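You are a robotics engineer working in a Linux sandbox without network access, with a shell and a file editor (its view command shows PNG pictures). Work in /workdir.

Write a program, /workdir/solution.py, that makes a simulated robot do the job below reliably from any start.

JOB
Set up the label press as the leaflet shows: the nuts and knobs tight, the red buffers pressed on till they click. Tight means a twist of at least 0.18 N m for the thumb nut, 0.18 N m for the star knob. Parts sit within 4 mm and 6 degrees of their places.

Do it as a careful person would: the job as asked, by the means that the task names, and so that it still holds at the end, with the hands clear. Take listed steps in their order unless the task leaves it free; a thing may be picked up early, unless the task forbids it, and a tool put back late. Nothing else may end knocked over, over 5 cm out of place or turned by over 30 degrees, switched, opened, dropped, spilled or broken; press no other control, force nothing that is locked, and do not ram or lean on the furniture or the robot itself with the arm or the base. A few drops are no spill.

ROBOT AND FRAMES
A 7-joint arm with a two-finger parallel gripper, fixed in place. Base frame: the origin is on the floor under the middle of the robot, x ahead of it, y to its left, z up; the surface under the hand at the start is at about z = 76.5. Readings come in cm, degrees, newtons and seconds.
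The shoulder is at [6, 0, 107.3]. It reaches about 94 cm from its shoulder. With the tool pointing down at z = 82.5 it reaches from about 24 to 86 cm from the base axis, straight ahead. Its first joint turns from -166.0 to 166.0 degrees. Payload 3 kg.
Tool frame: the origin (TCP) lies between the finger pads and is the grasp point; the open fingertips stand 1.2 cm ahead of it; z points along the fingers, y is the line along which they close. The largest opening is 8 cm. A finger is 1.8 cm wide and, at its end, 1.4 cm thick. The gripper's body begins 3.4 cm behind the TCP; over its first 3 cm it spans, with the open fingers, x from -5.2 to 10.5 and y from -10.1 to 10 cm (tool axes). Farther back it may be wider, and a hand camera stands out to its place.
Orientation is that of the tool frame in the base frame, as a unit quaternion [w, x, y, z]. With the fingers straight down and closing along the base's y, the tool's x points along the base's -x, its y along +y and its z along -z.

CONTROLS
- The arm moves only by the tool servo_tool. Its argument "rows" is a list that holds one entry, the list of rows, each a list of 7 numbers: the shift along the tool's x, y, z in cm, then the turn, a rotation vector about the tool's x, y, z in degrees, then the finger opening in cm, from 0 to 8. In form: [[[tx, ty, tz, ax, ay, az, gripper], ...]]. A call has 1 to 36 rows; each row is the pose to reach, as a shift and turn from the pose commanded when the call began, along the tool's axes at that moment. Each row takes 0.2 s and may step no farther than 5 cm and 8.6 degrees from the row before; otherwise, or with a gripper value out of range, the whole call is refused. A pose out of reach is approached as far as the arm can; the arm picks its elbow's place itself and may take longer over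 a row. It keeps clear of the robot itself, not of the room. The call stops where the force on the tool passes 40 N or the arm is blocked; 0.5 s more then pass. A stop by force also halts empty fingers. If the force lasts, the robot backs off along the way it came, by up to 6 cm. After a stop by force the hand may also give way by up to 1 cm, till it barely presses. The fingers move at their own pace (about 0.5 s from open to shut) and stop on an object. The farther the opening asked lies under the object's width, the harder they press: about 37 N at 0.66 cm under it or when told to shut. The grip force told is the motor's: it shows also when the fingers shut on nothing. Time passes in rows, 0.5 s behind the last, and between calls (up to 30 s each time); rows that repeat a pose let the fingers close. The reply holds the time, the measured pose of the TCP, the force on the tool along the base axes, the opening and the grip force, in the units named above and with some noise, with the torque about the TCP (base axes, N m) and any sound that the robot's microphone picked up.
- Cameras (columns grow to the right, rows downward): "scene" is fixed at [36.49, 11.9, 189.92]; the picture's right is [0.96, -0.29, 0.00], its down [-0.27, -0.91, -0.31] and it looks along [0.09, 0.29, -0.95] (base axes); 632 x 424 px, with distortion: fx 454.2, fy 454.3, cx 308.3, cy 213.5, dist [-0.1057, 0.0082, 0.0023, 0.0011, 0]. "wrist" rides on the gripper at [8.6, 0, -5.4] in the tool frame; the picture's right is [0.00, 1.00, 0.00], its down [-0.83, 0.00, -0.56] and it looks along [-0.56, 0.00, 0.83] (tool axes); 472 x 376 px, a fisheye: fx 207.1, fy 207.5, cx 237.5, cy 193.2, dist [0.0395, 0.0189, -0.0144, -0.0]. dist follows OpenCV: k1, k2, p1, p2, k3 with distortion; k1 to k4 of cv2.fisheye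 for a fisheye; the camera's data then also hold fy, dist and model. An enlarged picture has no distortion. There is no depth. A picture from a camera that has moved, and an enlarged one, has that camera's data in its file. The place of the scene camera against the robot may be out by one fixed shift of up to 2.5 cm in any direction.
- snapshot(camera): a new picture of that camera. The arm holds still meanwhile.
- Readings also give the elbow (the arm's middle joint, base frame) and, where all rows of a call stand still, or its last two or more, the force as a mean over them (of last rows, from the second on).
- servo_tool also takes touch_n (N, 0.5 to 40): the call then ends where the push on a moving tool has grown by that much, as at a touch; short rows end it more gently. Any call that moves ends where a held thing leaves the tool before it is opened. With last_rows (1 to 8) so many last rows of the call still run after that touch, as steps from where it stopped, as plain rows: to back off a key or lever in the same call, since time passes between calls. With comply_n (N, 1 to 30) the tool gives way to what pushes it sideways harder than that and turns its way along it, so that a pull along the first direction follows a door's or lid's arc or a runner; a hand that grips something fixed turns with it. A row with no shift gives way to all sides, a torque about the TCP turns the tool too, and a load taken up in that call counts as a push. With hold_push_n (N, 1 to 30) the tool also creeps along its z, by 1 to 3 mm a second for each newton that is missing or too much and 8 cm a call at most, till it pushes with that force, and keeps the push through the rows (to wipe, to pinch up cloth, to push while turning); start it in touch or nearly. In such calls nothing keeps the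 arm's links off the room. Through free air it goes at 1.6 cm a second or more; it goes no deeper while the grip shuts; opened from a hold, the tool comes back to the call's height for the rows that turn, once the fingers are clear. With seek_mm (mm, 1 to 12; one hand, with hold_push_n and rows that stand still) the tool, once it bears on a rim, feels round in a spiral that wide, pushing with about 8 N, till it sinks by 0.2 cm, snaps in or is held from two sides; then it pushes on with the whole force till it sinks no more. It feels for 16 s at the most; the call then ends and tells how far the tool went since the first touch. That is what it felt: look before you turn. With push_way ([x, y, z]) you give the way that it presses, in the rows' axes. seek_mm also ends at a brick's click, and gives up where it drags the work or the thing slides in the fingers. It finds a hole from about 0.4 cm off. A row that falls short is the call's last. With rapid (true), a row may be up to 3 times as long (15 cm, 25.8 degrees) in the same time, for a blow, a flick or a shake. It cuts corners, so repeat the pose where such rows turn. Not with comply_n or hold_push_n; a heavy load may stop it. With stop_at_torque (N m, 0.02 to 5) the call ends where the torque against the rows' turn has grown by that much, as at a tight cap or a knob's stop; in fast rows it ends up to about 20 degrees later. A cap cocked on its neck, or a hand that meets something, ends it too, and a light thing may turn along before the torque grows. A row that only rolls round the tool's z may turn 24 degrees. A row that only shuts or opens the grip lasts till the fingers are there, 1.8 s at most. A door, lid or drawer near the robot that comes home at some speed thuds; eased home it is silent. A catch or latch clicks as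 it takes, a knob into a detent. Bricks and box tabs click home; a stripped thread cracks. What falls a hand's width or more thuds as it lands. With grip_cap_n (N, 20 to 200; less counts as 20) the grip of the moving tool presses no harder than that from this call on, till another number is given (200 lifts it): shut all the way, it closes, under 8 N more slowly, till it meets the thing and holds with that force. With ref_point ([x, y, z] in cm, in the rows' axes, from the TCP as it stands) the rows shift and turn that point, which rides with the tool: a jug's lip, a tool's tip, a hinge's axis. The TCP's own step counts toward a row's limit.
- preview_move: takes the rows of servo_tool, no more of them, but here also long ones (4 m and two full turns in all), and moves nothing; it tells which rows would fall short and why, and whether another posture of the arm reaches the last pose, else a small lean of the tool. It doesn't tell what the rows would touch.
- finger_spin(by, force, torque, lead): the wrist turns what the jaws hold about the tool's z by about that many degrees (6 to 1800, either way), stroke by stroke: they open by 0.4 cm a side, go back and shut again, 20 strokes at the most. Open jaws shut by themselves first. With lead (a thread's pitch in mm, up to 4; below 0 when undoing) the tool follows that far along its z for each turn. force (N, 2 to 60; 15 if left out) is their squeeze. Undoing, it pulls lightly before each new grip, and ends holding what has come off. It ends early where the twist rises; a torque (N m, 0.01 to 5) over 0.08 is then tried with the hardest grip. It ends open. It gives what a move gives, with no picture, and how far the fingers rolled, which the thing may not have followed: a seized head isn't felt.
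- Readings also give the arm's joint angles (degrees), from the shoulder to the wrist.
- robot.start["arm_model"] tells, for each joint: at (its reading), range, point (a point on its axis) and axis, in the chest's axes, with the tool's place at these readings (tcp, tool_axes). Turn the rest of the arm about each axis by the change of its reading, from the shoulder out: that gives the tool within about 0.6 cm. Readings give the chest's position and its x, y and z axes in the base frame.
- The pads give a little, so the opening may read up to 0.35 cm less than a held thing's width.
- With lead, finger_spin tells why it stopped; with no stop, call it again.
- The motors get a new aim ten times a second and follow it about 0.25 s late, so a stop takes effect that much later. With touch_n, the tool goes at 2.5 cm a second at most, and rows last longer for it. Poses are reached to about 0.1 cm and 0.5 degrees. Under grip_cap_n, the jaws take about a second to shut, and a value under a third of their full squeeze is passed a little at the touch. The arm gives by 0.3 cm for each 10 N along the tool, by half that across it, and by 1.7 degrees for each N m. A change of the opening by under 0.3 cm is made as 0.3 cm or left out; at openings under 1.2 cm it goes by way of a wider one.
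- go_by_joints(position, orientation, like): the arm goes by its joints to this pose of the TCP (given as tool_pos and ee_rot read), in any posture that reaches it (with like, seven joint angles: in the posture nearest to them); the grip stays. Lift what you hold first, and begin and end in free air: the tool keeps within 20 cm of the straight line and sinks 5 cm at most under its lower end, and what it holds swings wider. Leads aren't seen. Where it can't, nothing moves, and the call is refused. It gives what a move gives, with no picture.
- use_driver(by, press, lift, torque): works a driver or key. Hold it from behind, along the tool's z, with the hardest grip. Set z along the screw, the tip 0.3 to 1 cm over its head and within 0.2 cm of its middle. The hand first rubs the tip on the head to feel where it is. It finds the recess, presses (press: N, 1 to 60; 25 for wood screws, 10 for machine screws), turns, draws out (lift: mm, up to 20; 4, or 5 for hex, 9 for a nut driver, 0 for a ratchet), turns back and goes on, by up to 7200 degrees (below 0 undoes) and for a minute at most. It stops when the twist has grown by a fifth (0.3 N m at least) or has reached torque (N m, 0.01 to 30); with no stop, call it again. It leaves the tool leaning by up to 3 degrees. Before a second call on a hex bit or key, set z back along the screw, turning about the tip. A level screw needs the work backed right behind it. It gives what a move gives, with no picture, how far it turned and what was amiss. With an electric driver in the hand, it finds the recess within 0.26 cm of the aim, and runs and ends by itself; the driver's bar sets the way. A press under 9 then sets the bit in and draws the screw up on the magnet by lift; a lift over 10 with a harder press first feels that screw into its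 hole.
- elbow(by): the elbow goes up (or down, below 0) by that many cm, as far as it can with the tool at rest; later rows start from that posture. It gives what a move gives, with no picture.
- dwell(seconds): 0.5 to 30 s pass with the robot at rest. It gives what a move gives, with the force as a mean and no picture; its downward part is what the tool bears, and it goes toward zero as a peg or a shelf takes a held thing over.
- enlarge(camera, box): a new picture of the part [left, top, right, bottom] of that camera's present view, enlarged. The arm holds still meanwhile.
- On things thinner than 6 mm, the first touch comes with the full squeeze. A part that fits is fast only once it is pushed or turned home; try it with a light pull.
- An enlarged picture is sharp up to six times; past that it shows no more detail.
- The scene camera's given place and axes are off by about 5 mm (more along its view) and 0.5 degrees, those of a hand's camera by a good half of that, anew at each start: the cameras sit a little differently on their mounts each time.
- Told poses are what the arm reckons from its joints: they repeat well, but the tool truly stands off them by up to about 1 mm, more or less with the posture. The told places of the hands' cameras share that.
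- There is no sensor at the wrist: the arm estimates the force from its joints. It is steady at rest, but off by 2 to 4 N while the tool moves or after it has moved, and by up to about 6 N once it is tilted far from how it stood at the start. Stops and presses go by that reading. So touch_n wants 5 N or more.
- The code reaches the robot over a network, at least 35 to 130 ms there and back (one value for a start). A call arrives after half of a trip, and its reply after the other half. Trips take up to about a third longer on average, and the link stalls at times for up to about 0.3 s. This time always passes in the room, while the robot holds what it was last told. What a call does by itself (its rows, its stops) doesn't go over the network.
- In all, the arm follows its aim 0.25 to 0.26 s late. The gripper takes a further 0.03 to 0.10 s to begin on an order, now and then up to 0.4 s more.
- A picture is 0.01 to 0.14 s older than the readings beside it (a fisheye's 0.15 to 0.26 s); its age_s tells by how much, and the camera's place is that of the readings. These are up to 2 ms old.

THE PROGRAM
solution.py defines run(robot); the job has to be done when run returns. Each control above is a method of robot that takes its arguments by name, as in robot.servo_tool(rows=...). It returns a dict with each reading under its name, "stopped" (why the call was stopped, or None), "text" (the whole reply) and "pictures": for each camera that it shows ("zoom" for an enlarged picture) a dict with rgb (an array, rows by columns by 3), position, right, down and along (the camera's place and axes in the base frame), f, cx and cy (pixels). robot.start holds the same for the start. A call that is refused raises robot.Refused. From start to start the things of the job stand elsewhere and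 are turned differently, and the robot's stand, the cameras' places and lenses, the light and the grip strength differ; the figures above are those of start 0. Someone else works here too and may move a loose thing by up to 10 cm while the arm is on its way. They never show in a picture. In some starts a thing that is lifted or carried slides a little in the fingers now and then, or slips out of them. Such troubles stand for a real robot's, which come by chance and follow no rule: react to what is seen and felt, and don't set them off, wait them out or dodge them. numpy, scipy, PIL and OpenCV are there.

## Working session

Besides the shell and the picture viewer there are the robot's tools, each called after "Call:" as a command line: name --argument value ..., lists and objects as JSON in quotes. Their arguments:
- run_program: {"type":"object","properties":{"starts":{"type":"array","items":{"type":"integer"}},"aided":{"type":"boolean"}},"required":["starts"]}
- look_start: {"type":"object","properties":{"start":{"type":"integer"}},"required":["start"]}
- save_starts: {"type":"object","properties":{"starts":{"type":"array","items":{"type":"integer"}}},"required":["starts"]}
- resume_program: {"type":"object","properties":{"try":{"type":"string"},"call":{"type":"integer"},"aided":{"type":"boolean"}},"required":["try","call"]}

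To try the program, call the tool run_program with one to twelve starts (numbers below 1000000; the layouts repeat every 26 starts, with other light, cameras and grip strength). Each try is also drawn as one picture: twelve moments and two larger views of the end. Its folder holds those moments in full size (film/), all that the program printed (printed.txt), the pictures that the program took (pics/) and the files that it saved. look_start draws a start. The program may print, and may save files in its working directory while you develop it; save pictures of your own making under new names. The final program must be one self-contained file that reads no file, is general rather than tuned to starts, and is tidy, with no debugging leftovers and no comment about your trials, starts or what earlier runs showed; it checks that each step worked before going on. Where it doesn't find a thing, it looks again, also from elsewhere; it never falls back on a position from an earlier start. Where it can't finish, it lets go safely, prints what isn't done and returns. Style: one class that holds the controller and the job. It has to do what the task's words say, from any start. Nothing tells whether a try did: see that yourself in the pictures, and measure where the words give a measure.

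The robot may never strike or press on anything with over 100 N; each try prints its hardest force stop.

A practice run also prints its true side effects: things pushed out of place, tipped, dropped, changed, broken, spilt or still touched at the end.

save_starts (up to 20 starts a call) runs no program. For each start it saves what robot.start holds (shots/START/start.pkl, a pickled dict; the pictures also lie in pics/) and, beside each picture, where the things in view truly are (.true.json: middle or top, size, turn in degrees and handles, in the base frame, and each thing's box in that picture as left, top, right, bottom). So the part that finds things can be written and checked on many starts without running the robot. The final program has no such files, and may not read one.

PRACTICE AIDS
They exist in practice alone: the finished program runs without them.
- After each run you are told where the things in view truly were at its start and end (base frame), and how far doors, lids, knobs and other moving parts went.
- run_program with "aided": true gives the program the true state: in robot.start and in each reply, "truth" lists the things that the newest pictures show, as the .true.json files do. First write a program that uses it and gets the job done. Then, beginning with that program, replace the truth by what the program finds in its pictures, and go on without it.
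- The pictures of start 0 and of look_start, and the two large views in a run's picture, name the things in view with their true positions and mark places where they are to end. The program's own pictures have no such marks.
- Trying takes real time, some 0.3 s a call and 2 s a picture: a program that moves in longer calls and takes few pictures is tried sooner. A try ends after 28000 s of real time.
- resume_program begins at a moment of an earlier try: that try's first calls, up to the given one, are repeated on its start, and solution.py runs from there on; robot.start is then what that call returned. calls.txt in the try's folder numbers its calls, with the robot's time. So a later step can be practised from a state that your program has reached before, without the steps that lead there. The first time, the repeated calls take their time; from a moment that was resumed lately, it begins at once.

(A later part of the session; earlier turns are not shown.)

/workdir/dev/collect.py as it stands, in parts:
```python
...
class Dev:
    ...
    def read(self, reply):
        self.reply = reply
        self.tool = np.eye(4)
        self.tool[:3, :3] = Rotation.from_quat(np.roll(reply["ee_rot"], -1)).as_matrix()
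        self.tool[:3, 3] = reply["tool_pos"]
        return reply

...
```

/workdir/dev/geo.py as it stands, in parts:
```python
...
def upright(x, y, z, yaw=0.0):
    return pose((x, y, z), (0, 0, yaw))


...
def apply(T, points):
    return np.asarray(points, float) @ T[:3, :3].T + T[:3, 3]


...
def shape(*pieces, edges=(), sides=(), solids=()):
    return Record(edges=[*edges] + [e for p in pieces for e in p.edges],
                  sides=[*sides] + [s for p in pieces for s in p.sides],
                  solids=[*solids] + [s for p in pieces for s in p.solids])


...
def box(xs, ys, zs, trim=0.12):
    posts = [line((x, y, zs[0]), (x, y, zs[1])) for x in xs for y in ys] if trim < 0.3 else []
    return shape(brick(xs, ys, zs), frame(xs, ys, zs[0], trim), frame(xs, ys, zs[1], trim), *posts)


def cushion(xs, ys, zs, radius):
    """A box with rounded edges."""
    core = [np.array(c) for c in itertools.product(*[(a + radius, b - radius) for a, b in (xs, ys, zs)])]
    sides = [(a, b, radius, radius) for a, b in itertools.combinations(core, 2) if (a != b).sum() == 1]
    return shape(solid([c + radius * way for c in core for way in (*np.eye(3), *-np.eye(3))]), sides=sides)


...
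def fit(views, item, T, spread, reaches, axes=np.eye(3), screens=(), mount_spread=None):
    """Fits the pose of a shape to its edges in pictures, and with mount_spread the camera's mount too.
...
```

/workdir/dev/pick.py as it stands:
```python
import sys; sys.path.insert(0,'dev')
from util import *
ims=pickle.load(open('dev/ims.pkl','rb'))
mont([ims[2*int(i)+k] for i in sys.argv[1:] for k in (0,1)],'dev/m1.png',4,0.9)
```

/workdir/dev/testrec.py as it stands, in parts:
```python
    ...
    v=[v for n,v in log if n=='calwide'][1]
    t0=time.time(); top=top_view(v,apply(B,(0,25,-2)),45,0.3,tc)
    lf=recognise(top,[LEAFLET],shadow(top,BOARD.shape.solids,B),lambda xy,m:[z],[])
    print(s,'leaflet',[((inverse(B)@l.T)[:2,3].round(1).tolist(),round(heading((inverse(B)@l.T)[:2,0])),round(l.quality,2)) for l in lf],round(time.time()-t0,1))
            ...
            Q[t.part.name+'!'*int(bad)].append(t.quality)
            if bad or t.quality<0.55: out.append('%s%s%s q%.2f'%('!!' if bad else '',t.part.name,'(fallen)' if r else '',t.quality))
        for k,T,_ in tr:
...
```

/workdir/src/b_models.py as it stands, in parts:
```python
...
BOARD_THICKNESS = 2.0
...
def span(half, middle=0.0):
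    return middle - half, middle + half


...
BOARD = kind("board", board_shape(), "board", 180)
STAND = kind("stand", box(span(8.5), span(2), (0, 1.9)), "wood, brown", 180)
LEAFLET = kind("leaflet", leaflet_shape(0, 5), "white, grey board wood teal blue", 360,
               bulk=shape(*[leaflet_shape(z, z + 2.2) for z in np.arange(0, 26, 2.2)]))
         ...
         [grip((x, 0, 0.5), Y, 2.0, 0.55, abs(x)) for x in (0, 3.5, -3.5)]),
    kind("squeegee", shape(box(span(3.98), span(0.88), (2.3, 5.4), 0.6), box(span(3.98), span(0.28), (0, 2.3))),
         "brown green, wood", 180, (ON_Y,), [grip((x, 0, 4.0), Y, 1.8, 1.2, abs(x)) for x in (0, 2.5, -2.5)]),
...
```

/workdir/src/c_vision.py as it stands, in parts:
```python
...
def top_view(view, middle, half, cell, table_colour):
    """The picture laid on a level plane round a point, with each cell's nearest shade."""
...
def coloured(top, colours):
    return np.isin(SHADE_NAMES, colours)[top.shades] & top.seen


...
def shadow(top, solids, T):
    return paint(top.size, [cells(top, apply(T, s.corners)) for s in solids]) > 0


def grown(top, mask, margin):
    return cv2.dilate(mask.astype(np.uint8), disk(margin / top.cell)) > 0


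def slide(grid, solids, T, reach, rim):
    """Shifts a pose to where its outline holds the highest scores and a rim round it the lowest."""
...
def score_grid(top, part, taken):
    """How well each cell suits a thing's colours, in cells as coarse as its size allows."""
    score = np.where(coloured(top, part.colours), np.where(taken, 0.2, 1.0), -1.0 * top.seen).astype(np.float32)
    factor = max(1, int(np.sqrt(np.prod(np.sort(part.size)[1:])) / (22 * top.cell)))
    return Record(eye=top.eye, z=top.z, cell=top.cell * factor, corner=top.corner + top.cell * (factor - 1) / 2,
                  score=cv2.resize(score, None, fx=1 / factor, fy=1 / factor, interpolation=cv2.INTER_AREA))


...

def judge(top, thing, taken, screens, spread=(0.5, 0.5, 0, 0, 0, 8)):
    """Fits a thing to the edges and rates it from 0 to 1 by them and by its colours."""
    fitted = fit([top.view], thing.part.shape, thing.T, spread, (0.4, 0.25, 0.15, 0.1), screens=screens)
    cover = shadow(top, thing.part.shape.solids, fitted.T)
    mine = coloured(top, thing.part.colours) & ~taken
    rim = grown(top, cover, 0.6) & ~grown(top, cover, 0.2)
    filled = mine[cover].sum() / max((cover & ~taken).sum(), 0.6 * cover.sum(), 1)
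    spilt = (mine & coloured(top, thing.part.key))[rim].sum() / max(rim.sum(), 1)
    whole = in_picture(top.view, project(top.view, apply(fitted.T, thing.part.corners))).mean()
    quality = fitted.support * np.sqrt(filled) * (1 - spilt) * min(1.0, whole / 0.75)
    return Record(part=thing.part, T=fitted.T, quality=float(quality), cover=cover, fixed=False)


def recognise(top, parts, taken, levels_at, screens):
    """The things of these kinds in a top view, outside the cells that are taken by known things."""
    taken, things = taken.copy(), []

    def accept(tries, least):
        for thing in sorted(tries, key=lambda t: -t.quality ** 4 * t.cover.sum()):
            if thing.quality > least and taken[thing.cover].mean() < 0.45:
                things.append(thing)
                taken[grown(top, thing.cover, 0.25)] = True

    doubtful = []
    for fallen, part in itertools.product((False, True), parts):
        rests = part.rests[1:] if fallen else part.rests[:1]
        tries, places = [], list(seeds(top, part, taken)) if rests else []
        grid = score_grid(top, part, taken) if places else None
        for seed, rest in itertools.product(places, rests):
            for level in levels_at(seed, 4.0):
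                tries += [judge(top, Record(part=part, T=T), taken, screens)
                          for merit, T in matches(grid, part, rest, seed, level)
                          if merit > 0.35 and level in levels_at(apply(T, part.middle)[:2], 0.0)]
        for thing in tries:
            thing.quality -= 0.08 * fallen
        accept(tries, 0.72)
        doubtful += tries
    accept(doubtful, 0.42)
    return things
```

```bash
cd /workdir; export OMP_NUM_THREADS=1 OPENBLAS_NUM_THREADS=1; python3 - <<'EOF'
s=open('src/b_models.py').read()
s=s.replace('shape(box(span(3.98), span(0.88), (2.3, 5.4), 0.6), box(span(3.98), span(0.28), (0, 2.3)))','shape(cushion(span(4), span(0.89), (2.05, 5.42), 0.44), box(span(4), span(0.28), (0, 2.6)))')
s=s.replace('box(span(8.5), span(2), (0, 1.9))','box(span(8.5), span(1.8), (0, 1.85))')
open('src/b_models.py','w').write(s)
s=open('src/c_vision.py').read()
a=s.index('    rim = grown(top, cover, 0.6)'); b=s.index('    return Record(part=thing.part, T=fitted.T')
s=s[:a]+'''    rim = grown(top, cover, 0.7) & ~grown(top, cover, 0.25)
    filled = mine[cover].sum() / max((cover & ~taken & top.seen).sum(), 0.6 * cover.sum(), 1)
    spilt = (mine & coloured(top, thing.part.key) | ~top.seen)[rim].sum() / max(rim.sum(), 1)
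    quality = fitted.support ** 0.4 * filled * (1 - spilt) ** 2
'''+s[b:]
s=s.replace("accept(tries, 0.72)","accept(tries, 0.8)").replace("accept(doubtful, 0.42)","accept(doubtful, 0.5)")
s=s.replace('''def judge(''','''def find_leaflet(top, board):
    """The leaflet's pose and how sure it is: the foot of the white wedge that faces the board from behind."""
    grid = score_grid(top, LEAFLET, shadow(top, BOARD.solids, board))
    _, T = max((slide(grid, LEAFLET.shape.solids, board @ upright(0, 26, -BOARD_THICKNESS, yaw), 18, 3)
                for yaw in range(-40, 41, 3)), key=lambda m: m[0])
    _, T = slide(grid, LEAFLET.shape.solids, T, 3, 3)
    return fit([top.view], LEAFLET.shape, T, (2, 2, 0, 0, 0, 4), (1.5, 1.0, 0.6, 0.4, 0.2))


def judge(''')
open('src/c_vision.py','w').write(s)
s=open('dev/testrec.py').read()
s=s.replace("lf=recognise(top,[LEAFLET],shadow(top,BOARD.shape.solids,B),lambda xy,m:[z],[])","lf=[find_leaflet(top,B)]; lf[0].quality=float(lf[0].support)").replace("t.quality<0.55","t.quality<0.62")
s=s.replace("top=top_view(v,apply(B,(0,25,-2)),45,0.3,tc)","top=top_view(v,apply(B,(0,25,-2)),55,0.3,tc)")
open('dev/testrec.py','w').write(s)
EOF
time python3 dev/testrec.py 3 5 6 8 9 12 15; python3 dev/pick.py 0 10 20 30 40 60
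```

```text
3 leaflet [([-3.4, 43.7], 32, 0.42)] 0.2
   2 survey 7 7.5s knob q0.57
   3 survey 13 6.1s 
   4 survey 8 1.7s squeegee q0.60; buffer q0.50
   5 close 5 1.8s !!strap q0.54
   6 close 6 1.9s pot q0.52
5 leaflet [([1.5, 41.1], -25, 0.49)] 0.1
   12 survey 7 7.7s arm q0.60; nut q0.52
   13 survey 14 4.6s knob q0.60
   15 close 7 2.8s !!strap q0.56
   17 close 6 0.9s pot q0.60; block q0.55
6 leaflet [([-3.0, 42.5], -13, 0.22)] 0.1
   22 survey 4 6.3s 
   25 close 8 1.7s peg q0.57
8 leaflet [([4.8, 41.2], -26, 0.43)] 0.1
   32 survey 3 7.4s 
   33 survey 10 5.1s 
   34 survey 11 3.0s knob q0.53; MISS squeegee
   35 close 9 2.6s !!pot(fallen) q0.57
9 leaflet [([-0.9, 45.2], 33, 0.41)] 0.1
   42 survey 4 8.0s platen q0.55; !!peg(fallen) q0.79
   43 survey 14 5.8s 
   45 close 6 2.1s nut q0.59
12 leaflet [([2.5, 41.1], 18, 0.19)] 0.1
   51 survey 2 7.1s 
   52 survey 8 11.2s !!strap(fallen) q0.51
   53 survey 13 6.9s !!knob(fallen) q0.63
   54 survey 12 2.6s MISS nut
   56 close 9 2.5s strap q0.50
   57 close 6 1.5s nut q0.61
15 leaflet [([-1.8, 39.7], 7, 0.31)] 0.1
   62 survey 5 7.3s 
   63 survey 13 6.7s 
   64 survey 10 2.9s peg q0.50
   67 close 6 1.5s !!nut(fallen) q0.63
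arm 15 [0.6  0.69 0.89 0.97]
block 36 [0.55 0.71 0.8  0.95]
buffer 46 [0.5  0.75 0.82 0.92]
clamp 11 [0.64 0.74 0.85 0.98]
knob 46 [0.53 0.69 0.84 0.91]
knob! 1 [0.63 0.63 0.63 0.63]
nut 47 [0.52 0.66 0.8  0.93]
nut! 1 [0.63 0.63 0.63 0.63]
peg 30 [0.5  0.82 0.93 0.97]
peg! 1 [0.79 0.79 0.79 0.79]
platen 30 [0.55 0.81 0.93 1.  ]
pot 23 [0.52 0.76 0.86 0.95]
pot! 1 [0.57 0.57 0.57 0.57]
screen 8 [0.66 0.71 0.93 0.94]
squeegee 14 [0.6  0.64 0.73 0.91]
stand 21 [0.75 0.81 0.85 0.91]
strap 54 [0.5  0.8  0.89 1.  ]
strap! 3 [0.51 0.52 0.54 0.56]
real	3m31.315s
user	3m28.245s
sys	0m2.819s
```

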